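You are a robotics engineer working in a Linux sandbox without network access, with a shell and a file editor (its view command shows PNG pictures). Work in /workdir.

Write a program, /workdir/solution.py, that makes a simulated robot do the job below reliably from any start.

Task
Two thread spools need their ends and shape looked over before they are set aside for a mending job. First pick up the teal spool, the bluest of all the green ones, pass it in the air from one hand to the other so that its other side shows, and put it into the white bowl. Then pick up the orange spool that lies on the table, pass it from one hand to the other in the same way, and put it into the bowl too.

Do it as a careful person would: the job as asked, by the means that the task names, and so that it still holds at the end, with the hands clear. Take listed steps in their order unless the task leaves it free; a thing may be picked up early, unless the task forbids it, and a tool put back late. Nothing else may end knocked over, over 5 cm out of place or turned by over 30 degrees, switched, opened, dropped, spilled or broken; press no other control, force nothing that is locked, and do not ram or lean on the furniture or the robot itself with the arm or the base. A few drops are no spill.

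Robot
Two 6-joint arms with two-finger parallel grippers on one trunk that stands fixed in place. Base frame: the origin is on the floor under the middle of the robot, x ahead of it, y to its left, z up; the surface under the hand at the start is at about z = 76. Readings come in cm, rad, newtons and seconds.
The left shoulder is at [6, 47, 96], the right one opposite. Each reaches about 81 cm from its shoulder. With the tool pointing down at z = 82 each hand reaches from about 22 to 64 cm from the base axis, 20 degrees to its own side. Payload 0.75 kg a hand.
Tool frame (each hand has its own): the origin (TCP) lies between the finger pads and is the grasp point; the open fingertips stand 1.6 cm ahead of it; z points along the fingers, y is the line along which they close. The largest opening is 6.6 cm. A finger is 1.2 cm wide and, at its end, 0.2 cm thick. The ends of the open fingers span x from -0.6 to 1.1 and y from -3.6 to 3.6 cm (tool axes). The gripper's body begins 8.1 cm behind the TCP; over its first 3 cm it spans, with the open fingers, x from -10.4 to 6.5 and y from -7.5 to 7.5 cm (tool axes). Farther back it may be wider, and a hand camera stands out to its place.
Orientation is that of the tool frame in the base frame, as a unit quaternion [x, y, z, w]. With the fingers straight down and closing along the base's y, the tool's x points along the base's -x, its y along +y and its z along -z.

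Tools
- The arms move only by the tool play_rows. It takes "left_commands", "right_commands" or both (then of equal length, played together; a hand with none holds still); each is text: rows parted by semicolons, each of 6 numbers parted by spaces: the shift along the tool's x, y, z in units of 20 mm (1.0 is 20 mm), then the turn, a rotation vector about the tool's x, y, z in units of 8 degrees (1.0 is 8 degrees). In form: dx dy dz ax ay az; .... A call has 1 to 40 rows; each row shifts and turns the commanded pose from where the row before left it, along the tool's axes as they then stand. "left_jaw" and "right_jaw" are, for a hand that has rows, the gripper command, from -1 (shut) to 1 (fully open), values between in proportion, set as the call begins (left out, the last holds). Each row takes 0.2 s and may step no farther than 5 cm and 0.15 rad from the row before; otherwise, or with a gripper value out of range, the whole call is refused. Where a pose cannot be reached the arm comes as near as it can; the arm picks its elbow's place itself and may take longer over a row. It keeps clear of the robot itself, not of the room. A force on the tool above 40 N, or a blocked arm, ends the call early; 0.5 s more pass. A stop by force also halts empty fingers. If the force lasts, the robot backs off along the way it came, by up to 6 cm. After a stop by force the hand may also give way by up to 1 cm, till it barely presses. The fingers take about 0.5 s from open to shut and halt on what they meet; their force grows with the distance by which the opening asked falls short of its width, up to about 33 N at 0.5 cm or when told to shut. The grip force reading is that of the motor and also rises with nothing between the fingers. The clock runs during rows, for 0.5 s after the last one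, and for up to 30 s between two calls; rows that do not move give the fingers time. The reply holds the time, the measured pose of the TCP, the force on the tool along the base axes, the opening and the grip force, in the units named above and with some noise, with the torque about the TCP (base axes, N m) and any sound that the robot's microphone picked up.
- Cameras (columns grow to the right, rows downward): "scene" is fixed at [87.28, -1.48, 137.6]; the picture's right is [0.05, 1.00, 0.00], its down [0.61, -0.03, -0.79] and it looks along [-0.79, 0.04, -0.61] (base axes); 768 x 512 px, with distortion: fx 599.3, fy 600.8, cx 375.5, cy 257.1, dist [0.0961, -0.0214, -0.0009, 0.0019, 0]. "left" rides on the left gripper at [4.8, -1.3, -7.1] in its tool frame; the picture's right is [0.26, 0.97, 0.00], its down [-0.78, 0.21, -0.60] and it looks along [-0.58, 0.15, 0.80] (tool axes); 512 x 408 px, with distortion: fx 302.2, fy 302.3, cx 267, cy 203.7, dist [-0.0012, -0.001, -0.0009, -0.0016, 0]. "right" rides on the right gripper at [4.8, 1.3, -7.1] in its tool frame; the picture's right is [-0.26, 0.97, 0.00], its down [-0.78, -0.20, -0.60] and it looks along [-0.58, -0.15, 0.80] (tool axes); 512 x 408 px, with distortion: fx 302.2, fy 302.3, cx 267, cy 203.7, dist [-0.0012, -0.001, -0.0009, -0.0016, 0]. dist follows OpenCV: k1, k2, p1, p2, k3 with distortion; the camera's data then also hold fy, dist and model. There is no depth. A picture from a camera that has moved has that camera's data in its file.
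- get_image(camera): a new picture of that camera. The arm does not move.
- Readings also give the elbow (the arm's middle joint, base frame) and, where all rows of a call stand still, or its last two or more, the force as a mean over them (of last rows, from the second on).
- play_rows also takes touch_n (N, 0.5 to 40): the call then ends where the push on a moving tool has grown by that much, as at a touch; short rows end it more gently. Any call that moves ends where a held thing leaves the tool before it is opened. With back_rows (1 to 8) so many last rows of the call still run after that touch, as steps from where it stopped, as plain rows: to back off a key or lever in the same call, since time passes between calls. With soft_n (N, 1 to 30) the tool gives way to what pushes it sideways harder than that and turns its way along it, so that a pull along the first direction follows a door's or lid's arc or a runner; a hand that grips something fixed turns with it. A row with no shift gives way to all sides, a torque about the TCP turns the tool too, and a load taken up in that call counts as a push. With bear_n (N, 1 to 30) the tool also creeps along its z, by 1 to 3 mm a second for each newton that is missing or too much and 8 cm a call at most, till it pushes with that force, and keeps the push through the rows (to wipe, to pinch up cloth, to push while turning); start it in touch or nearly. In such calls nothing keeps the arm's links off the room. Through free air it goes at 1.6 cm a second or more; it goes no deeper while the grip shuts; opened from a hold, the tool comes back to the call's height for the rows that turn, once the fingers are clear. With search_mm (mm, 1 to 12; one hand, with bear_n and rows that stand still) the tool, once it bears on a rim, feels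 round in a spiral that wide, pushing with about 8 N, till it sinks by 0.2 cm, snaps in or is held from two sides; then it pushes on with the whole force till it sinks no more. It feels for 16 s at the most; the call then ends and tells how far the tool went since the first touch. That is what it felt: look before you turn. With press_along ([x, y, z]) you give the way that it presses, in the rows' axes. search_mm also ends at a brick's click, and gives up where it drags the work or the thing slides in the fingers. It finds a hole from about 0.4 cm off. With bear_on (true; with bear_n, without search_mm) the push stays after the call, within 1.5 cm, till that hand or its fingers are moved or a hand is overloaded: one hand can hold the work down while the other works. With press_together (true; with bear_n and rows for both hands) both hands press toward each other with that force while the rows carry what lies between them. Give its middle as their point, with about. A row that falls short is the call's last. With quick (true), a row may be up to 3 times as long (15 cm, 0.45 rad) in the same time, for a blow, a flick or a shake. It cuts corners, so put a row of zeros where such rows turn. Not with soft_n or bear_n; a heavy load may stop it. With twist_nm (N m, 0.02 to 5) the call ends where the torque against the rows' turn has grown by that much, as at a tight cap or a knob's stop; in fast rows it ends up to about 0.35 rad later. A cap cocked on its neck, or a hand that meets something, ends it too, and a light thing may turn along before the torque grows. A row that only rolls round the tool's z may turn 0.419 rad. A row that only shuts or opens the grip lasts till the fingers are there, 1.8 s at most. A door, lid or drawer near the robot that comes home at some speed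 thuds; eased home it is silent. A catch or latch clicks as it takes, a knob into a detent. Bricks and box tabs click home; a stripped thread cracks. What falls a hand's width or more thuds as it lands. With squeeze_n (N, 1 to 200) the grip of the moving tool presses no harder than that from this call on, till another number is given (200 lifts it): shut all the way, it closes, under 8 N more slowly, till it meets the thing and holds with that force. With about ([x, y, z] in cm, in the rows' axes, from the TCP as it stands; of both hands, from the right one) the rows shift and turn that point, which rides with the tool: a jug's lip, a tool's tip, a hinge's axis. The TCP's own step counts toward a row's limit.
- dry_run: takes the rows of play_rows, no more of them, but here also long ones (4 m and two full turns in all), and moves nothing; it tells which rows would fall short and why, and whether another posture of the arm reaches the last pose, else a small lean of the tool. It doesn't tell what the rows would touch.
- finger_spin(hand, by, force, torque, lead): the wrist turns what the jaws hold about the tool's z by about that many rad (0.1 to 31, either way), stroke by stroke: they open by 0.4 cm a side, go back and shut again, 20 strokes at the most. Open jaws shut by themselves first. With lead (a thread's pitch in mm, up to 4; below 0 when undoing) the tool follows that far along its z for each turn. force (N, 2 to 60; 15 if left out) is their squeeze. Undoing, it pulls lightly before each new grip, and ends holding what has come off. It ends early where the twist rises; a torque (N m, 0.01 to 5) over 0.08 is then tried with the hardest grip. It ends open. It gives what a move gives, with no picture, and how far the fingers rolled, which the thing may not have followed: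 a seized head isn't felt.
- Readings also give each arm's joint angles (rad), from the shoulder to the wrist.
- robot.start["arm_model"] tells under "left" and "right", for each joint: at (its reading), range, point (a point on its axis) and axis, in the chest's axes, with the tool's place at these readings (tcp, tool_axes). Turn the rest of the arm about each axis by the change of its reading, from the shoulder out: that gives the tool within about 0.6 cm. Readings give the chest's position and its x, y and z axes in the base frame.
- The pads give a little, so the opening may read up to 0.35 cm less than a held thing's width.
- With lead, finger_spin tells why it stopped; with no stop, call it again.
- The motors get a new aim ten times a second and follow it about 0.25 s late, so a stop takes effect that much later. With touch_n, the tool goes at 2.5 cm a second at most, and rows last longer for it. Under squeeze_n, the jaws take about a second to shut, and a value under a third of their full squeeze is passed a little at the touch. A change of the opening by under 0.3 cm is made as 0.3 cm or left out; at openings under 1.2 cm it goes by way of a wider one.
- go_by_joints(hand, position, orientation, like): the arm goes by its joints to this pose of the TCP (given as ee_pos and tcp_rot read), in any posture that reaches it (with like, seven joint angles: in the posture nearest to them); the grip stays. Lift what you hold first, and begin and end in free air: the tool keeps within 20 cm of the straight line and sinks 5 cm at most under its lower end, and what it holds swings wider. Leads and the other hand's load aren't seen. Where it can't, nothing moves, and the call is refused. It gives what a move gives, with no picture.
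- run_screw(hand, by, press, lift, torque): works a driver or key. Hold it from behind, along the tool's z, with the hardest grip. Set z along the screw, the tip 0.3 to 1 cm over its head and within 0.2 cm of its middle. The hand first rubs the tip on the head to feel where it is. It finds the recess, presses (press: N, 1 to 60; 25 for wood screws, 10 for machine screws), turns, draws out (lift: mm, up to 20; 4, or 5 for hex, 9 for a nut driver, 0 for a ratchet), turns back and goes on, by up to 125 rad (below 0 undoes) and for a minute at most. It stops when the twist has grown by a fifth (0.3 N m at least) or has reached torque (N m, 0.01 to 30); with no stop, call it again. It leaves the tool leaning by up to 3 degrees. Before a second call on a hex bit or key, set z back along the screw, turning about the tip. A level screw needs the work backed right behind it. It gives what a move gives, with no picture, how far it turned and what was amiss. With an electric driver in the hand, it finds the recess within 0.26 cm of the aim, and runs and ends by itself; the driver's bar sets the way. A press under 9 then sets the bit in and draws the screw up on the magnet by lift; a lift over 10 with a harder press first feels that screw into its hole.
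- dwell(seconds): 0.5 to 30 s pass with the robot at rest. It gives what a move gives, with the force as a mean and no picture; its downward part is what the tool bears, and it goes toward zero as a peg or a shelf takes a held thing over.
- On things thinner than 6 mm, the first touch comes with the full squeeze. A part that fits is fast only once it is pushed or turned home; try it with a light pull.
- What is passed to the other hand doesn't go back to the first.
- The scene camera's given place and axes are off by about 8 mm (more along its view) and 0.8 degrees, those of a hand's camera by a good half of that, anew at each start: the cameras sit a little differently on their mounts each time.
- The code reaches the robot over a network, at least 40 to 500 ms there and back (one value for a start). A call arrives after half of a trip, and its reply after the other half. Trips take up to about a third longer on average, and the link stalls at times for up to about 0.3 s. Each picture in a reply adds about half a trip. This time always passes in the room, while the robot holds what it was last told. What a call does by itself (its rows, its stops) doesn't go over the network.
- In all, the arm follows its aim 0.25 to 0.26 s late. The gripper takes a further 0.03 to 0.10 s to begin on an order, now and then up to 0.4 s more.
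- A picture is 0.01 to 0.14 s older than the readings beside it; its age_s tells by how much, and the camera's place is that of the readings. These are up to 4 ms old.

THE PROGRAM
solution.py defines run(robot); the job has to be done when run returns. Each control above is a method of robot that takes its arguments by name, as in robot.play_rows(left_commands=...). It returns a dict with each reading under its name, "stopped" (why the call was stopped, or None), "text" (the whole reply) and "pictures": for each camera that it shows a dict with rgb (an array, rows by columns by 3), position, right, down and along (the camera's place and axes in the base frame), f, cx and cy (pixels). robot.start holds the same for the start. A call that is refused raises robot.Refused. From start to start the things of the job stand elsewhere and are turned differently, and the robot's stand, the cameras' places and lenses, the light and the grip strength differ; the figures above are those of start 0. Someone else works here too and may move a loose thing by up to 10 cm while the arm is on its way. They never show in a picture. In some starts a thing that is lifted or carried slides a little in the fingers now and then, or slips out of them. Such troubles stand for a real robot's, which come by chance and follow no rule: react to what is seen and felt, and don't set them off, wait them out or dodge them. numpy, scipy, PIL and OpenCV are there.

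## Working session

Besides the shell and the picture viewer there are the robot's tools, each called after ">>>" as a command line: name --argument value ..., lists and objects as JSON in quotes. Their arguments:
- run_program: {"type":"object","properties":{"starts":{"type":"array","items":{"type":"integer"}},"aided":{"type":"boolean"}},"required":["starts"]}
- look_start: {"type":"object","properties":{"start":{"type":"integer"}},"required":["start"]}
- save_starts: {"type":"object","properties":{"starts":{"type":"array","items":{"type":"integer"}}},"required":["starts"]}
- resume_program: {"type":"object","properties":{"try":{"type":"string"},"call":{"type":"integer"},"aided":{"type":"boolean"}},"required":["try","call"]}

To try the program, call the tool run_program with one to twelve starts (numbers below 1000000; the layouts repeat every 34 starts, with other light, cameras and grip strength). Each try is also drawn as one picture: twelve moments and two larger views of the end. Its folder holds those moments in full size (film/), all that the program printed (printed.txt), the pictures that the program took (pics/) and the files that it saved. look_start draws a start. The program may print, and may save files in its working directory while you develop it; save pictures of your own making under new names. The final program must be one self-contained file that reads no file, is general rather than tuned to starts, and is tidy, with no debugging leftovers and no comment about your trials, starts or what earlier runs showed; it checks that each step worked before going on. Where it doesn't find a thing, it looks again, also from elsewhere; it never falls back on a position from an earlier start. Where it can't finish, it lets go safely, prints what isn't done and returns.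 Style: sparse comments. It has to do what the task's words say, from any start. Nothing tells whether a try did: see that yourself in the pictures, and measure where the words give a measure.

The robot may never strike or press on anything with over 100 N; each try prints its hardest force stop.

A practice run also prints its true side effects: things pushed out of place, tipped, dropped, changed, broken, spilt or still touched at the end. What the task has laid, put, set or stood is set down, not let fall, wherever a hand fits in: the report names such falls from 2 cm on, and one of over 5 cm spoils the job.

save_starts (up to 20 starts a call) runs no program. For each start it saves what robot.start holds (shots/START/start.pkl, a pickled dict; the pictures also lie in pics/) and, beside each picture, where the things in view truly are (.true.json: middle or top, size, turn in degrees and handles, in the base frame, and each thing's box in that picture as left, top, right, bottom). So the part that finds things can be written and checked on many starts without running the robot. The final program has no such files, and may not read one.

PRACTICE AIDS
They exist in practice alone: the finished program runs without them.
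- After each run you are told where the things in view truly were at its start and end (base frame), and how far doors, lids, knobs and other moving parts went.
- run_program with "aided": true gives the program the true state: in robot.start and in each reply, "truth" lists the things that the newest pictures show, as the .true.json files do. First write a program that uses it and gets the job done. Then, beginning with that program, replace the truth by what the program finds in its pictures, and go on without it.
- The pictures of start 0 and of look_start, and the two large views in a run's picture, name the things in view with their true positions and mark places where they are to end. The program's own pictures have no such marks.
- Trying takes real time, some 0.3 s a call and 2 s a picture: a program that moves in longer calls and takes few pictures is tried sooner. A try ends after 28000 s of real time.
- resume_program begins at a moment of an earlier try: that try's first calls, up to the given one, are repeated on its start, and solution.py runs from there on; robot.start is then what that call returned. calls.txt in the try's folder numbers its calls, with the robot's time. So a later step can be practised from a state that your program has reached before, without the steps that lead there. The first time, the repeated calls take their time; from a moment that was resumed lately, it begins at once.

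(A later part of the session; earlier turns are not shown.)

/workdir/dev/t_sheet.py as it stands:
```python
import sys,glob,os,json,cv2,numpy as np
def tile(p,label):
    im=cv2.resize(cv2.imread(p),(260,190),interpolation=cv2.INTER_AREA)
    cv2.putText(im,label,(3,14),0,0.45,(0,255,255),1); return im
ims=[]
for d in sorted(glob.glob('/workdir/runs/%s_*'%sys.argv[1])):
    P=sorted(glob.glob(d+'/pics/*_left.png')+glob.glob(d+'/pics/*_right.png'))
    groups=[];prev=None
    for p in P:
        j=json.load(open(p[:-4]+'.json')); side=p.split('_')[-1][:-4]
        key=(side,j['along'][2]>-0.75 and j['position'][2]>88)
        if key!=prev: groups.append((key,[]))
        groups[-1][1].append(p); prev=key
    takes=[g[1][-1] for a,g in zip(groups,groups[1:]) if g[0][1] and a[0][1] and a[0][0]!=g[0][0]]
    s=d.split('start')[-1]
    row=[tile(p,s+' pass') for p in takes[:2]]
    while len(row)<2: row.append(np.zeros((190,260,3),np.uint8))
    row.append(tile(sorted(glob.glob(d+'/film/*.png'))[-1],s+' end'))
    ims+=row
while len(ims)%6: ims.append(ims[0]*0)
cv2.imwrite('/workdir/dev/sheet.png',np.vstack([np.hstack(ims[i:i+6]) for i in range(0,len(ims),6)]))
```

>>> run_program --starts '[259,260,261,262,263,264,265,266,267,268,269,270]'

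```text
start 259: the program ran to its end; ended at 195 s after 104 calls; force stops 0; side effects: none; picture: runs/024_start259/film.png
truly, at the start (base frame, cm): thread spool middle [44.6, -13.4, 77.8], turned -60.0 degrees; damping bowl middle [31.7, 1.2, 78.6], turned -159.0 degrees; thread spool middle [44.5, 0.5, 77.4], turned -60.0 degrees; moss green thread spool middle [56.8, 12.8, 77.5], turned 34.0 degrees; forest green thread spool middle [59.6, 14.5, 77.5], turned 33.0 degrees; forest green thread spool middle [60.1, 4.4, 77.5], turned 33.0 degrees; forest green thread spool middle [62.8, 5.8, 77.5], turned 33.0 degrees; taped bottle green thread spool middle [60.9, -3.4, 77.7], turned 34.0 degrees; lint roller middle [61.9, 24.6, 78.5], turned 1.0 degrees; taped bottle green thread spool middle [63.6, -1.4, 77.7], turned 34.0 degrees; taped forest green thread spool middle [65.4, 7.6, 77.6], turned 33.0 degrees; taped jade green thread spool middle [66.4, 0.6, 77.7], turned 34.0 degrees; taped jade green thread spool middle [68.0, 9.2, 77.5], turned 33.0 degrees; leaf green thread spool middle [64.0, -8.1, 77.7], turned 33.0 degrees; felt patch middle [57.0, 33.5, 76.1], turned -85.0 degrees; button middle [54.7, -26.2, 76.6], turned -90.0 degrees
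truly, at the end (base frame, cm): thread spool middle [31.4, 1.9, 78.5], turned -86.0 degrees; damping bowl middle [31.5, 1.0, 78.6], turned -156.0 degrees; thread spool middle [30.2, -1.3, 79.1], turned -88.0 degrees; button middle [54.9, -33.7, 76.6], turned 10.0 degrees; tailors chalk middle [55.2, -41.9, 76.3], turned -70.0 degrees; button middle [54.7, -26.2, 76.6], turned -90.0 degrees; button middle [55.8, -28.9, 76.6], turned -40.0 degrees; felt patch middle [57.0, 33.5, 76.1], turned -85.0 degrees; button tray middle [57.0, -30.0, 76.9], turned -87.0 degrees; button middle [57.4, -31.2, 76.6], turned 110.0 degrees; button middle [59.2, -33.8, 76.6], turned 160.0 degrees; lint roller middle [61.9, 24.6, 78.5], turned 1.0 degrees; button middle [58.9, -26.6, 76.6], turned 60.0 degrees; moss green thread spool middle [56.8, 12.8, 77.5], turned 34.0 degrees; forest green thread spool middle [59.6, 14.5, 77.5], turned 33.0 degrees; tape dispenser middle [67.0, -43.0, 78.7], turned -8.0 degrees
truly, parts that move: stitch pattern dial turns from -60 (shut) to 60 (open) degrees: -60 at the start, -60 to -60 on the way, -60 at the end; power switch slides from 0 (shut) to 22 (open) mm: 0 at the start, 0 to 0 on the way, 0 at the end; lint roller drum turns from 0 (shut) to 360 (open) degrees: 0 at the start, 0 to 0 on the way, 0 at the end; stitch length dial turns from -60 (shut) to 60 (open) degrees: -20 at the start, -20 to -20 on the way, -20 at the end; bobbin winder lever slides from 0 (shut) to 20 (open) mm: 0 at the start, 0 to 0 on the way, 0 at the end; speed slider slides from 0 (shut) to 40 (open) mm: 0 at the start, 0 to 0 on the way, 0 at the end
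teal spool: it isn't where it was

start 260: the program ran to its end; ended at 152 s after 94 calls; force stops 0; side effects: none; picture: runs/024_start260/film.png
truly, at the start (base frame, cm): thread spool middle [44.6, -8.4, 77.8], turned -60.0 degrees; damping bowl middle [32.5, 3.0, 78.6], turned -10.0 degrees; thread spool middle [44.5, 5.5, 77.4], turned -60.0 degrees; moss green thread spool middle [56.8, 17.8, 77.5], turned 34.0 degrees; forest green thread spool middle [60.1, 9.4, 77.5], turned 33.0 degrees; forest green thread spool middle [59.6, 19.5, 77.5], turned 33.0 degrees; forest green thread spool middle [62.8, 10.8, 77.5], turned 33.0 degrees; taped bottle green thread spool middle [60.9, 1.6, 77.7], turned 34.0 degrees; lint roller middle [61.9, 29.6, 78.5], turned 1.0 degrees; button middle [54.7, -21.2, 76.6], turned -90.0 degrees; taped bottle green thread spool middle [63.6, 3.6, 77.7], turned 34.0 degrees; taped forest green thread spool middle [65.4, 12.6, 77.6], turned 33.0 degrees; button middle [55.8, -23.9, 76.6], turned -40.0 degrees; taped jade green thread spool middle [66.4, 5.6, 77.7], turned 34.0 degrees
truly, at the end (base frame, cm): thread spool middle [31.9, 4.4, 78.5], turned -73.0 degrees; damping bowl middle [32.2, 3.4, 78.6], turned -14.0 degrees; thread spool middle [32.3, 1.3, 79.3], turned -81.0 degrees; tailors chalk middle [55.2, -36.9, 76.3], turned -70.0 degrees; button middle [54.9, -28.7, 76.6], turned 10.0 degrees; felt patch middle [57.1, 38.5, 76.1], turned -85.0 degrees; button middle [55.8, -23.9, 76.6], turned -40.0 degrees; lint roller middle [61.9, 29.6, 78.5], turned 1.0 degrees; button middle [57.4, -26.2, 76.6], turned 110.0 degrees; button tray middle [57.0, -25.0, 76.9], turned -87.0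 degrees; button middle [59.2, -28.8, 76.6], turned 160.0 degrees; button middle [58.9, -21.6, 76.6], turned 60.0 degrees; tape dispenser middle [67.0, -38.0, 78.7], turned -8.0 degrees; sticky tape roll middle [69.2, -38.3, 80.5], turned -8.0 degrees; sponge middle [66.5, -47.0, 77.6]; pressing mat middle [55.0, -67.0, 76.6], turned -89.0 degrees
truly, parts that move: stitch length dial turns from -60 (shut) to 60 (open) degrees: -20 at the start, -20 to -20 on the way, -20 at the end; power switch slides from 0 (shut) to 22 (open) mm: 0 at the start, 0 to 0 on the way, 0 at the end; handwheel turns from 0 (shut) to 360 (open) degrees: -0 at the start, -0 to -0 on the way, -0 at the end; lint roller drum turns from 0 (shut) to 360 (open) degrees: 0 at the start, 0 to 0 on the way, 0 at the end; press ram slides from 0 (shut) to 39 (open) mm: -0 at the start, -0 to -0 on the way, -0 at the end

start 261: the program ran to its end; ended at 179 s after 110 calls; force stops 0; side effects: none; picture: runs/024_start261/film.png
truly, at the start (base frame, cm): thread spool middle [44.6, -3.4, 77.8], turned -60.0 degrees; damping bowl middle [31.9, 7.4, 78.6], turned -154.0 degrees; thread spool middle [44.5, 10.5, 77.4], turned -60.0 degrees; button middle [54.7, -16.2, 76.6], turned -90.0 degrees; button middle [55.8, -18.9, 76.6], turned -40.0 degrees; button middle [54.9, -23.7, 76.6], turned 10.0 degrees; button tray middle [57.0, -20.0, 76.9], turned -87.0 degrees; button middle [57.4, -21.2, 76.6], turned 110.0 degrees; button middle [58.9, -16.6, 76.6], turned 60.0 degrees; button middle [59.2, -23.8, 76.6], turned 160.0 degrees; tailors chalk middle [55.2, -31.9, 76.3], turned -70.0 degrees; taped bottle green thread spool middle [60.9, 6.6, 77.7], turned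 34.0 degrees; leaf green thread spool middle [64.0, 1.9, 77.7], turned 33.0 degrees; moss green thread spool middle [56.8, 22.8, 77.5], turned 34.0 degrees; forest green thread spool middle [60.1, 14.4, 77.5], turned 33.0 degrees; forest green thread spool middle [59.6, 24.5, 77.5], turned 33.0 degrees
truly, at the end (base frame, cm): thread spool middle [31.9, 8.3, 78.5], turned -88.0 degrees; damping bowl middle [32.0, 7.3, 78.6], turned -156.0 degrees; thread spool middle [33.0, 5.1, 78.7], turned -44.0 degrees; tailors chalk middle [55.2, -31.9, 76.3], turned -70.0 degrees; button middle [54.9, -23.7, 76.6], turned 10.0 degrees; lint roller middle [61.9, 34.6, 78.5], turned 1.0 degrees; felt patch middle [57.0, 43.5, 76.1], turned -85.0 degrees; moss green thread spool middle [56.8, 22.8, 77.5], turned 34.0 degrees; button middle [55.8, -18.9, 76.6], turned -40.0 degrees; button tray middle [57.0, -20.0, 76.9], turned -87.0 degrees; button middle [59.2, -23.8, 76.6], turned 160.0 degrees; button middle [54.7, -16.2, 76.6], turned -90.0 degrees; tape dispenser middle [67.0, -33.0, 78.7], turned -8.0 degrees; pressing mat middle [55.0, -62.0, 76.6], turned -89.0 degrees; linen square middle [55.4, -62.3, 77.3], its own corners [[42.0, -50.2, 77.3], [42.9, -73.9, 77.4], [67.1, -73.6, 77.3], [66.4, -49.9, 77.4]], 100% lying open; sponge middle [66.5, -42.0, 77.6]
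truly, parts that move: lint roller drum turns from 0 (shut) to 360 (open) degrees: 0 at the start, 0 to 0 on the way, 0 at the end; handwheel turns from 0 (shut) to 360 (open) degrees: -0 at the start, -0 to -0 on the way, -0 at the end; snap press lever turns from 0 (shut) to 32 (open) degrees: -0 at the start, -0 to -0 on the way, -0 at the end; press ram slides from 0 (shut) to 39 (open) mm: -0 at the start, -0 to -0 on the way, -0 at the end
teal spool: it isn't where it was

start 262: the program ran to its end; ended at 162 s after 94 calls; force stops 0; side effects: none; picture: runs/024_start262/film.png
truly, at the start (base frame, cm): thread spool middle [49.6, -8.4, 77.8], turned -60.0 degrees; damping bowl middle [36.6, 5.5, 78.6], turned 19.0 degrees; thread spool middle [49.5, 5.5, 77.4], turned -60.0 degrees; button middle [59.7, -21.2, 76.6], turned -90.0 degrees; button middle [60.8, -23.9, 76.6], turned -40.0 degrees; button middle [59.9, -28.7, 76.6], turned 10.0 degrees; button tray middle [62.0, -25.0, 76.9], turned -87.0 degrees; button middle [62.4, -26.2, 76.6], turned 110.0 degrees; button middle [63.9, -21.6, 76.6], turned 60.0 degrees; button middle [64.2, -28.8, 76.6], turned 160.0 degrees; tailors chalk middle [60.2, -36.9, 76.3], turned -70.0 degrees; taped bottle green thread spool middle [65.9, 1.6, 77.7], turned 34.0 degrees; leaf green thread spool middle [69.0, -3.1, 77.7], turned 33.0 degrees
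truly, at the end (base frame, cm): thread spool middle [37.0, 7.0, 78.5], turned -101.0 degrees; damping bowl middle [36.6, 6.1, 78.6], turned 18.0 degrees; thread spool middle [35.4, 4.1, 79.4], turned -171.0 degrees; tailors chalk middle [60.2, -36.9, 76.3], turned -70.0 degrees; button middle [59.9, -28.7, 76.6], turned 10.0 degrees; felt patch middle [62.1, 38.5, 76.1], turned -85.0 degrees; button middle [60.8, -23.9, 76.6], turned -40.0 degrees; button middle [59.7, -21.2, 76.6], turned -90.0 degrees; button middle [62.4, -26.2, 76.6], turned 110.0 degrees; button tray middle [62.0, -25.0, 76.9], turned -87.0 degrees; lint roller middle [66.9, 29.6, 78.5], turned 1.0 degrees; button middle [64.2, -28.8, 76.6], turned 160.0 degrees; moss green thread spool middle [61.8, 17.8, 77.5], turned 34.0 degrees; button middle [63.9, -21.6, 76.6], turned 60.0 degrees; stitch length dial middle [69.4, 55.1, 97.8], turned to -20.0 degrees (shut -60.0, open 60.0); forest green thread spool middle [64.6, 19.5, 77.5], turned 33.0 degrees
truly, parts that move: stitch length dial turns from -60 (shut) to 60 (open) degrees: -20 at the start, -20 to -20 on the way, -20 at the end; stitch pattern dial turns from -60 (shut) to 60 (open) degrees: -60 at the start, -60 to -60 on the way, -60 at the end; power switch slides from 0 (shut) to 22 (open) mm: 0 at the start, 0 to 0 on the way, 0 at the end

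start 263: the program ran to its end; ended at 179 s after 99 calls; force stops 0; side effects: none; picture: runs/024_start263/film.png
truly, at the start (base frame, cm): thread spool middle [49.6, -13.4, 77.8], turned -60.0 degrees; damping bowl middle [36.4, -0.2, 78.6], turned -72.0 degrees; thread spool middle [49.5, 0.5, 77.4], turned -60.0 degrees; moss green thread spool middle [61.8, 12.8, 77.5], turned 34.0 degrees
truly, at the end (base frame, cm): thread spool middle [36.3, -0.1, 78.6], turned -122.0 degrees; damping bowl middle [35.7, -1.1, 78.6], turned -70.0 degrees; thread spool middle [34.9, -3.4, 78.8], turned -110.0 degrees; button middle [59.9, -33.7, 76.6], turned 10.0 degrees; tailors chalk middle [60.2, -41.9, 76.3], turned -70.0 degrees; button middle [59.7, -26.2, 76.6], turned -90.0 degrees; button middle [60.8, -28.9, 76.6], turned -40.0 degrees; button tray middle [62.0, -30.0, 76.9], turned -87.0 degrees; button middle [62.4, -31.2, 76.6], turned 110.0 degrees; button middle [64.2, -33.8, 76.6], turned 160.0 degrees; lint roller middle [66.9, 24.6, 78.5], turned 1.0 degrees; button middle [63.9, -26.6, 76.6], turned 60.0 degrees; moss green thread spool middle [61.8, 12.8, 77.5], turned 34.0 degrees
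truly, parts that move: stitch length dial turns from -60 (shut) to 60 (open) degrees: -20 at the start, -20 to -20 on the way, -20 at the end; lint roller drum turns from 0 (shut) to 360 (open) degrees: 0 at the start, 0 to 0 on the way, 0 at the end; stitch pattern dial turns from -60 (shut) to 60 (open) degrees: -60 at the start, -60 to -60 on the way, -60 at the end; power switch slides from 0 (shut) to 22 (open) mm: 0 at the start, 0 to 0 on the way, 0 at the end

start 264: the program ran to its end; ended at 195 s after 96 calls; force stops 0; side effects: none; picture: runs/024_start264/film.png
truly, at the start (base frame, cm): thread spool middle [49.6, -3.4, 77.8], turned -60.0 degrees; damping bowl middle [36.6, 9.5, 78.6], turned 63.0 degrees; thread spool middle [49.5, 10.5, 77.4], turned -60.0 degrees; button middle [59.7, -16.2, 76.6], turned -90.0 degrees; button middle [60.8, -18.9, 76.6], turned -40.0 degrees; button middle [59.9, -23.7, 76.6], turned 10.0 degrees; button tray middle [62.0, -20.0, 76.9], turned -87.0 degrees; button middle [63.9, -16.6, 76.6], turned 60.0 degrees; button middle [62.4, -21.2, 76.6], turned 110.0 degrees; button middle [64.2, -23.8, 76.6], turned 160.0 degrees; taped bottle green thread spool middle [65.9, 6.6, 77.7], turned 34.0 degrees; tailors chalk middle [60.2, -31.9, 76.3], turned -70.0 degrees; leaf green thread spool middle [69.0, 1.9, 77.7], turned 33.0 degrees; moss green thread spool middle [61.8, 22.8, 77.5], turned 34.0 degrees; taped bottle green thread spool middle [68.6, 8.6, 77.7], turned 34.0 degrees; forest green thread spool middle [65.1, 14.4, 77.5], turned 33.0 degrees
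truly, at the end (base frame, cm): thread spool middle [36.4, 10.9, 78.5], turned -88.0 degrees; damping bowl middle [36.4, 9.8, 78.6], turned 62.0 degrees; thread spool middle [35.9, 7.7, 78.6], turned -120.0 degrees; tailors chalk middle [60.2, -31.9, 76.3], turned -70.0 degrees; button middle [59.9, -23.7, 76.6], turned 10.0 degrees; felt patch middle [62.1, 43.5, 76.1], turned -85.0 degrees; lint roller middle [66.9, 34.6, 78.5], turned 1.0 degrees; moss green thread spool middle [61.8, 22.8, 77.5], turned 34.0 degrees; button tray middle [62.0, -20.0, 76.9], turned -87.0 degrees; button middle [64.2, -23.8, 76.6], turned 160.0 degrees; forest green thread spool middle [64.6, 24.5, 77.5], turned 33.0 degrees; pressing mat middle [60.0, -62.0, 76.6], turned -89.0 degrees; linen square middle [60.4, -62.3, 77.3], its own corners [[47.0, -50.2, 77.3], [47.8, -73.9, 77.4], [72.1, -73.6, 77.3], [71.4, -49.9, 77.4]], 100% lying open
truly, parts that move: press ram slides from 0 (shut) to 39 (open) mm: -0 at the start, -0 to -0 on the way, -0 at the end; lint roller drum turns from 0 (shut) to 360 (open) degrees: 0 at the start, 0 to 0 on the way, 0 at the end

start 265: the program ran to its end; ended at 159 s after 95 calls; force stops 0; side effects: none; picture: runs/024_start265/film.png
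truly, at the start (base frame, cm): thread spool middle [44.6, -8.4, 77.8], turned -60.0 degrees; damping bowl middle [31.6, 8.5, 78.6], turned 171.0 degrees; thread spool middle [44.5, 5.5, 77.4], turned -60.0 degrees; button middle [54.7, -21.2, 76.6], turned -90.0 degrees; button middle [55.8, -23.9, 76.6], turned -40.0 degrees; button middle [54.9, -28.7, 76.6], turned 10.0 degrees; button tray middle [57.0, -25.0, 76.9], turned -87.0 degrees; button middle [57.4, -26.2, 76.6], turned 110.0 degrees; button middle [58.9, -21.6, 76.6], turned 60.0 degrees; button middle [59.2, -28.8, 76.6], turned 160.0 degrees; tailors chalk middle [55.2, -36.9, 76.3], turned -70.0 degrees; moss green thread spool middle [56.8, 17.8, 77.5], turned 34.0 degrees; leaf green thread spool middle [64.0, -3.1, 77.7], turned 33.0 degrees; taped bottle green thread spool middle [60.9, 1.6, 77.7], turned 34.0 degrees; forest green thread spool middle [59.6, 19.5, 77.5], turned 33.0 degrees; forest green thread spool middle [60.1, 9.4, 77.5], turned 33.0 degrees
truly, at the end (base frame, cm): thread spool middle [31.5, 9.5, 78.5], turned -94.0 degrees; damping bowl middle [31.5, 8.6, 78.6], turned 171.0 degrees; thread spool middle [30.5, 6.4, 78.8], turned -162.0 degrees; tailors chalk middle [55.2, -36.9, 76.3], turned -70.0 degrees; button middle [54.9, -28.7, 76.6], turned 10.0 degrees; button middle [55.8, -23.9, 76.6], turned -40.0 degrees; button middle [54.7, -21.2, 76.6], turned -90.0 degrees; button middle [57.4, -26.2, 76.6], turned 110.0 degrees; button tray middle [57.0, -25.0, 76.9], turned -87.0 degrees; button middle [59.2, -28.8, 76.6], turned 160.0 degrees; button middle [58.9, -21.6, 76.6], turned 60.0 degrees; tape dispenser middle [67.0, -38.0, 78.7], turned -8.0 degrees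; sticky tape roll middle [69.2, -38.3, 80.5], turned -8.0 degrees; sponge middle [66.5, -47.0, 77.6]; pressing mat middle [55.0, -67.0, 76.6], turned -89.0 degrees; linen square middle [55.4, -67.3, 77.3], its own corners [[42.0, -55.2, 77.3], [42.8, -78.9, 77.4], [67.1, -78.6, 77.3], [66.4, -54.9, 77.4]], 100% lying open
truly, parts that move: lint roller drum turns from 0 (shut) to 360 (open) degrees: 0 at the start, 0 to 0 on the way, 0 at the end; snap press lever turns from 0 (shut) to 32 (open) degrees: -0 at the start, -0 to -0 on the way, -0 at the end; press ram slides from 0 (shut) to 39 (open) mm: -0 at the start, -0 to -0 on the way, -0 at the end

start 266: the program ran to its end; ended at 184 s after 94 calls; force stops 0; side effects: none; picture: runs/024_start266/film.png
truly, at the start (base frame, cm): thread spool middle [49.6, -13.4, 77.8], turned -60.0 degrees; damping bowl middle [33.2, 2.5, 78.6], turned 86.0 degrees; thread spool middle [49.5, 0.5, 77.4], turned -60.0 degrees; moss green thread spool middle [61.8, 12.8, 77.5], turned 34.0 degrees
truly, at the end (base frame, cm): thread spool middle [32.9, 1.5, 78.5], turned -107.0 degrees; damping bowl middle [33.2, 2.5, 78.6], turned 86.0 degrees; thread spool middle [33.2, 4.8, 78.7], turned 62.0 degrees; button middle [59.9, -33.7, 76.6], turned 10.0 degrees; tailors chalk middle [60.2, -41.9, 76.3], turned -70.0 degrees; button middle [59.7, -26.2, 76.6], turned -90.0 degrees; button middle [60.8, -28.9, 76.6], turned -40.0 degrees; felt patch middle [62.0, 33.5, 76.1], turned -85.0 degrees; button tray middle [62.0, -30.0, 76.9], turned -87.0 degrees; button middle [62.4, -31.2, 76.6], turned 110.0 degrees; button middle [64.2, -33.8, 76.6], turned 160.0 degrees; button middle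 [63.9, -26.6, 76.6], turned 60.0 degrees; lint roller middle [66.9, 24.6, 78.5], turned 1.0 degrees; moss green thread spool middle [61.8, 12.8, 77.5], turned 34.0 degrees
truly, parts that move: handwheel turns from 0 (shut) to 360 (open) degrees: -0 at the start, -0 to -0 on the way, -0 at the end; lint roller drum turns from 0 (shut) to 360 (open) degrees: 0 at the start, 0 to 0 on the way, 0 at the end; stitch length dial turns from -60 (shut) to 60 (open) degrees: -20 at the start, -20 to -20 on the way, -20 at the end

start 267: the program ran to its end; ended at 207 s after 107 calls; force stops 0; side effects: none; picture: runs/024_start267/film.png
truly, at the start (base frame, cm): thread spool middle [44.6, -13.4, 77.8], turned -60.0 degrees; damping bowl middle [33.4, 0.4, 78.6], turned 94.0 degrees; thread spool middle [44.5, 0.5, 77.4], turned -60.0 degrees; moss green thread spool middle [56.8, 12.8, 77.5], turned 34.0 degrees; forest green thread spool middle [59.6, 14.5, 77.5], turned 33.0 degrees; lint roller middle [61.9, 24.6, 78.5], turned 1.0 degrees; forest green thread spool middle [60.1, 4.4, 77.5], turned 33.0 degrees; forest green thread spool middle [62.8, 5.8, 77.5], turned 33.0 degrees; taped bottle green thread spool middle [60.9, -3.4, 77.7], turned 34.0 degrees; felt patch middle [57.1, 33.5, 76.1], turned -85.0 degrees; taped forest green thread spool middle [65.4, 7.6, 77.6], turned 33.0 degrees; button middle [54.7, -26.2, 76.6], turned -90.0 degrees; taped bottle green thread spool middle [63.6, -1.4, 77.7], turned 34.0 degrees; button middle [55.8, -28.9, 76.6], turned -40.0 degrees; taped jade green thread spool middle [68.0, 9.2, 77.5], turned 33.0 degrees; taped jade green thread spool middle [66.4, 0.6, 77.7], turned 34.0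 degrees
truly, at the end (base frame, cm): thread spool middle [33.0, 0.9, 78.5], turned -107.0 degrees; damping bowl middle [32.5, -0.1, 78.6], turned 91.0 degrees; thread spool middle [30.9, -2.2, 79.1], turned -82.0 degrees; button middle [54.9, -33.7, 76.6], turned 10.0 degrees; tailors chalk middle [55.2, -41.9, 76.3], turned -70.0 degrees; button middle [54.7, -26.2, 76.6], turned -90.0 degrees; button middle [55.8, -28.9, 76.6], turned -40.0 degrees; felt patch middle [57.1, 33.5, 76.1], turned -85.0 degrees; button tray middle [57.0, -30.0, 76.9], turned -87.0 degrees; button middle [57.4, -31.2, 76.6], turned 110.0 degrees; button middle [59.2, -33.8, 76.6], turned 160.0 degrees; lint roller middle [61.9, 24.6, 78.5], turned 1.0 degrees; button middle [58.9, -26.6, 76.6], turned 60.0 degrees; moss green thread spool middle [56.8, 12.8, 77.5], turned 34.0 degrees; forest green thread spool middle [59.6, 14.5, 77.5], turned 33.0 degrees; tape dispenser middle [67.0, -43.0, 78.7], turned -8.0 degrees
truly, parts that move: stitch length dial turns from -60 (shut) to 60 (open) degrees: -20 at the start, -20 to -20 on the way, -20 at the end; stitch pattern dial turns from -60 (shut) to 60 (open) degrees: -60 at the start, -60 to -60 on the way, -60 at the end; lint roller drum turns from 0 (shut) to 360 (open) degrees: 0 at the start, 0 to 0 on the way, 0 at the end; speed slider slides from 0 (shut) to 40 (open) mm: 0 at the start, 0 to 0 on the way, 0 at the end; handwheel turns from 0 (shut) to 360 (open) degrees: -0 at the start, -0 to -0 on the way, -0 at the end; power switch slides from 0 (shut) to 22 (open) mm: 0 at the start, 0 to 0 on the way, 0 at the end; bobbin winder lever slides from 0 (shut) to 20 (open) mm: 0 at the start, 0 to 0 on the way, 0 at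 the end
teal spool: it isn't where it was

start 268: the program ran to its end; ended at 190 s after 95 calls; force stops 0; side effects: none; picture: runs/024_start268/film.png
truly, at the start (base frame, cm): thread spool middle [49.6, -8.4, 77.8], turned -60.0 degrees; damping bowl middle [35.6, 4.1, 78.6], turned -40.0 degrees; thread spool middle [49.5, 5.5, 77.4], turned -60.0 degrees; linen square middle [60.4, -67.3, 77.3], its own corners [[47.0, -55.2, 77.3], [47.8, -78.9, 77.4], [72.1, -78.6, 77.3], [71.4, -54.9, 77.4]], 100% lying open; pressing mat middle [60.0, -67.0, 76.6], turned -89.0 degrees
truly, at the end (base frame, cm): thread spool middle [35.4, 5.2, 78.5], turned -92.0 degrees; damping bowl middle [35.5, 4.3, 78.6], turned -39.0 degrees; thread spool middle [35.8, 2.0, 78.7], turned -54.0 degrees; tailors chalk middle [60.2, -36.9, 76.3], turned -70.0 degrees; button middle [59.9, -28.7, 76.6], turned 10.0 degrees; button middle [60.8, -23.9, 76.6], turned -40.0 degrees; button middle [59.7, -21.2, 76.6], turned -90.0 degrees; lint roller middle [66.9, 29.6, 78.5], turned 1.0 degrees; button middle [62.4, -26.2, 76.6], turned 110.0 degrees; button tray middle [62.0, -25.0, 76.9], turned -87.0 degrees; button middle [64.2, -28.8, 76.6], turned 160.0 degrees; moss green thread spool middle [61.8, 17.8, 77.5], turned 34.0 degrees; button middle [63.9, -21.6, 76.6], turned 60.0 degrees; forest green thread spool middle [64.6, 19.5, 77.5], turned 33.0 degrees
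truly, parts that move: power switch slides from 0 (shut) to 22 (open) mm: 0 at the start, 0 to 0 on the way, 0 at the end

start 269: the program ran to its end; ended at 169 s after 99 calls; force stops 0; side effects: none; picture: runs/024_start269/film.png
truly, at the start (base frame, cm): thread spool middle [49.6, -13.4, 77.8], turned -60.0 degrees; damping bowl middle [33.8, 5.4, 78.6], turned 148.0 degrees; thread spool middle [49.5, 0.5, 77.4], turned -60.0 degrees; moss green thread spool middle [61.8, 12.8, 77.5], turned 34.0 degrees; forest green thread spool middle [64.6, 14.5, 77.5], turned 33.0 degrees; forest green thread spool middle [65.1, 4.4, 77.5], turned 33.0 degrees; lint roller middle [66.9, 24.6, 78.5], turned 1.0 degrees; forest green thread spool middle [67.8, 5.8, 77.5], turned 33.0 degrees; taped bottle green thread spool middle [65.9, -3.4, 77.7], turned 34.0 degrees; felt patch middle [62.0, 33.5, 76.1], turned -85.0 degrees; taped forest green thread spool middle [70.4, 7.6, 77.6], turned 33.0 degrees; taped bottle green thread spool middle [68.6, -1.4, 77.7], turned 34.0 degrees
truly, at the end (base frame, cm): thread spool middle [34.1, 7.3, 78.6], turned -89.0 degrees; damping bowl middle [33.9, 6.0, 78.6], turned 147.0 degrees; thread spool middle [33.1, 4.1, 78.5], turned -89.0 degrees; button middle [59.9, -33.7, 76.6], turned 10.0 degrees; tailors chalk middle [60.2, -41.9, 76.3], turned -70.0 degrees; button middle [59.7, -26.2, 76.6], turned -90.0 degrees; button middle [60.8, -28.9, 76.6], turned -40.0 degrees; button tray middle [62.0, -30.0, 76.9], turned -87.0 degrees; button middle [62.4, -31.2, 76.6], turned 110.0 degrees; button middle [64.2, -33.8, 76.6], turned 160.0 degrees; lint roller middle [66.9, 24.6, 78.5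], turned 1.0 degrees; button middle [63.9, -26.6, 76.6], turned 60.0 degrees; moss green thread spool middle [61.8, 12.8, 77.5], turned 34.0 degrees
truly, parts that move: lint roller drum turns from 0 (shut) to 360 (open) degrees: 0 at the start, 0 to 0 on the way, 0 at the end; stitch length dial turns from -60 (shut) to 60 (open) degrees: -20 at the start, -20 to -20 on the way, -20 at the end; stitch pattern dial turns from -60 (shut) to 60 (open) degrees: -60 at the start, -60 to -60 on the way, -60 at the end; power switch slides from 0 (shut) to 22 (open) mm: 0 at the start, 0 to 0 on the way, 0 at the end

start 270: the program ran to its end; ended at 164 s after 102 calls; force stops 0; side effects: none; picture: runs/024_start270/film.png
truly, at the start (base frame, cm): thread spool middle [44.6, -3.4, 77.8], turned -60.0 degrees; damping bowl middle [33.0, 8.8, 78.6], turned 90.0 degrees; thread spool middle [44.5, 10.5, 77.4], turned -60.0 degrees; moss green thread spool middle [56.8, 22.8, 77.5], turned 34.0 degrees; forest green thread spool middle [60.1, 14.4, 77.5], turned 33.0 degrees; forest green thread spool middle [59.6, 24.5, 77.5], turned 33.0 degrees; button middle [54.7, -16.2, 76.6], turned -90.0 degrees; forest green thread spool middle [62.8, 15.8, 77.5], turned 33.0 degrees; taped bottle green thread spool middle [60.9, 6.6, 77.7], turned 34.0 degrees; button middle [55.8, -18.9, 76.6], turned -40.0 degrees; lint roller middle [61.9, 34.6, 78.5], turned 1.0 degrees; button tray middle [57.0, -20.0, 76.9], turned -87.0 degrees; taped forest green thread spool middle [65.4, 17.6, 77.6], turned 33.0 degrees; taped bottle green thread spool middle [63.6, 8.6, 77.7], turned 34.0 degrees; button middle [58.9, -16.6, 76.6], turned 60.0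 degrees; button middle [54.9, -23.7, 76.6], turned 10.0 degrees
truly, at the end (base frame, cm): thread spool middle [33.3, 9.2, 78.5], turned -102.0 degrees; damping bowl middle [33.0, 8.3, 78.6], turned 90.0 degrees; thread spool middle [31.6, 6.3, 78.8], turned -120.0 degrees; tailors chalk middle [55.2, -31.9, 76.3], turned -70.0 degrees; button middle [54.9, -23.7, 76.6], turned 10.0 degrees; lint roller middle [61.9, 34.6, 78.5], turned 1.0 degrees; felt patch middle [57.0, 43.5, 76.1], turned -85.0 degrees; moss green thread spool middle [56.8, 22.8, 77.5], turned 34.0 degrees; button middle [55.8, -18.9, 76.6], turned -40.0 degrees; button middle [57.4, -21.2, 76.6], turned 110.0 degrees; forest green thread spool middle [59.6, 24.5, 77.5], turned 33.0 degrees; button tray middle [57.0, -20.0, 76.9], turned -87.0 degrees; button middle [59.2, -23.8, 76.6], turned 160.0 degrees; button middle [58.9, -16.6, 76.6], turned 60.0 degrees; tape dispenser middle [67.0, -33.0, 78.7], turned -8.0 degrees; sponge middle [66.5, -42.0, 77.6]
truly, parts that move: press ram slides from 0 (shut) to 39 (open) mm: -0 at the start, -0 to -0 on the way, -0 at the end; lint roller drum turns from 0 (shut) to 360 (open) degrees: 0 at the start, 0 to 0 on the way, 0 at the end
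```

View /workdir/dev/sheet.png

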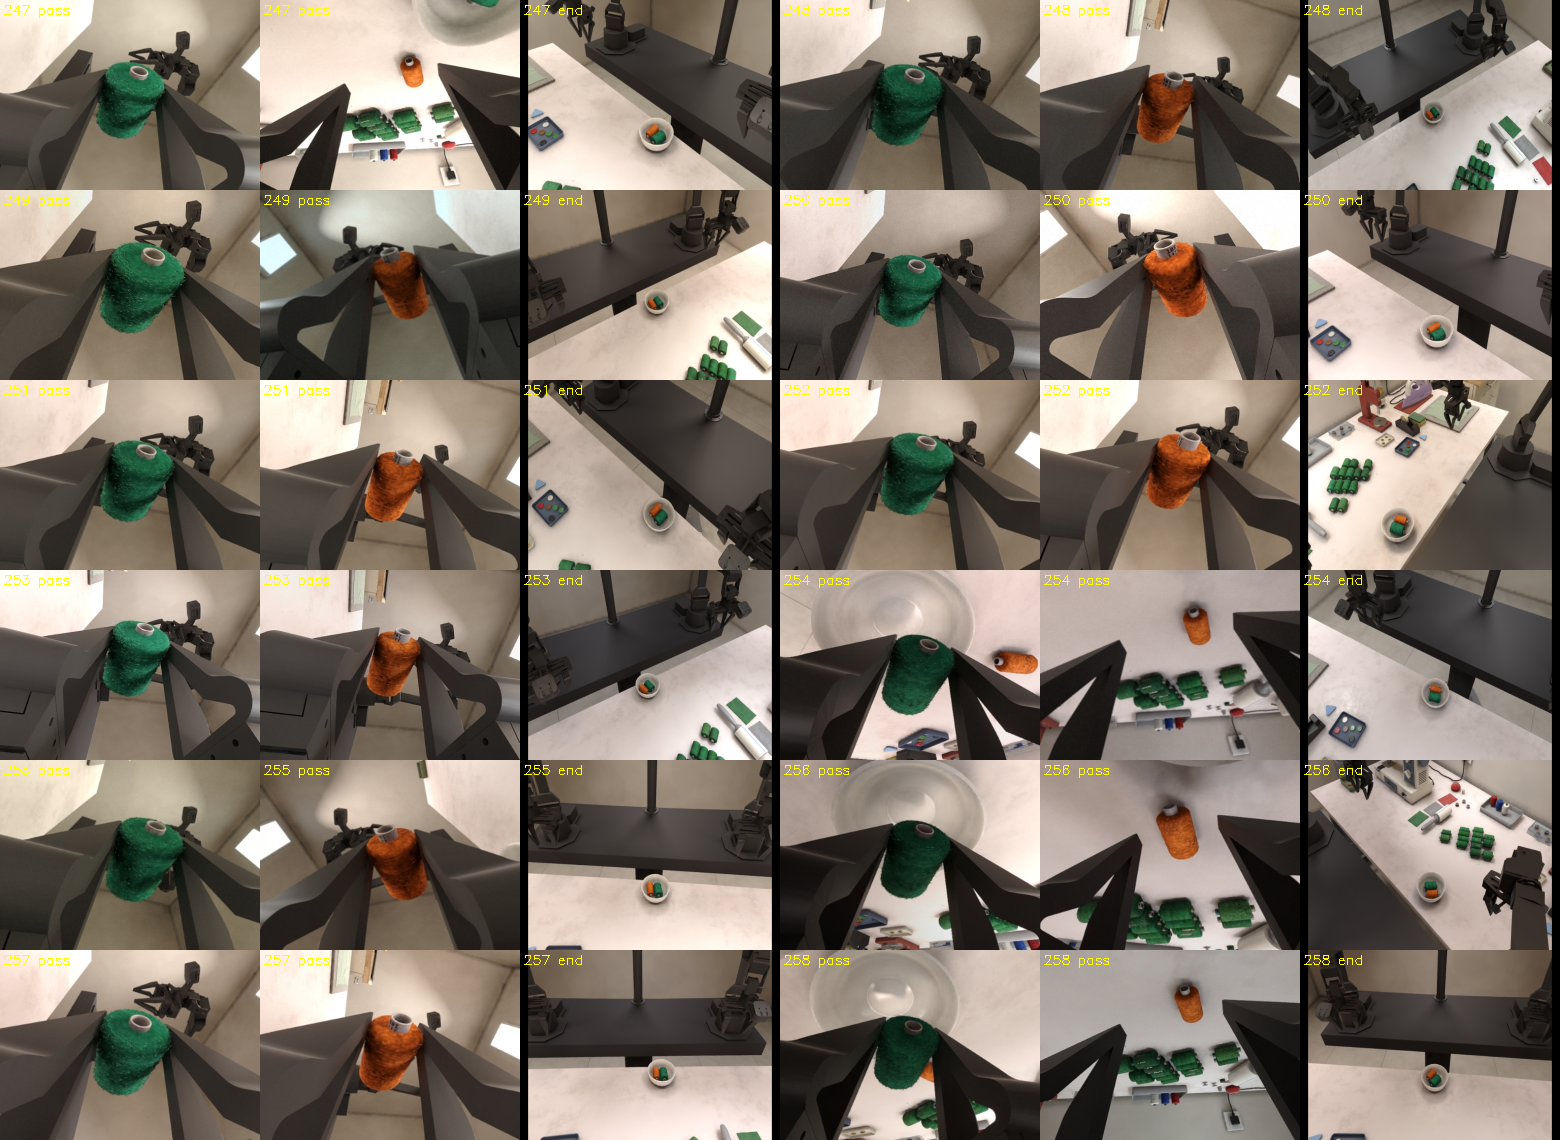

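```bash
cd /workdir && sed -i "s/j\['along'\]\[2\]>-0.75 and j\['position'\]\[2\]>88/j['along'][2]>-0.2/; s/takes=\[g\[1\]\[-1\]/takes=[g[1][-2]/" dev/t_sheet.py && python3 dev/t_sheet.py 023 && cp dev/sheet.png dev/sheet23.png && python3 dev/t_sheet.py 024 && cp dev/sheet.png dev/sheet24.png
```

```text
(no output)
```

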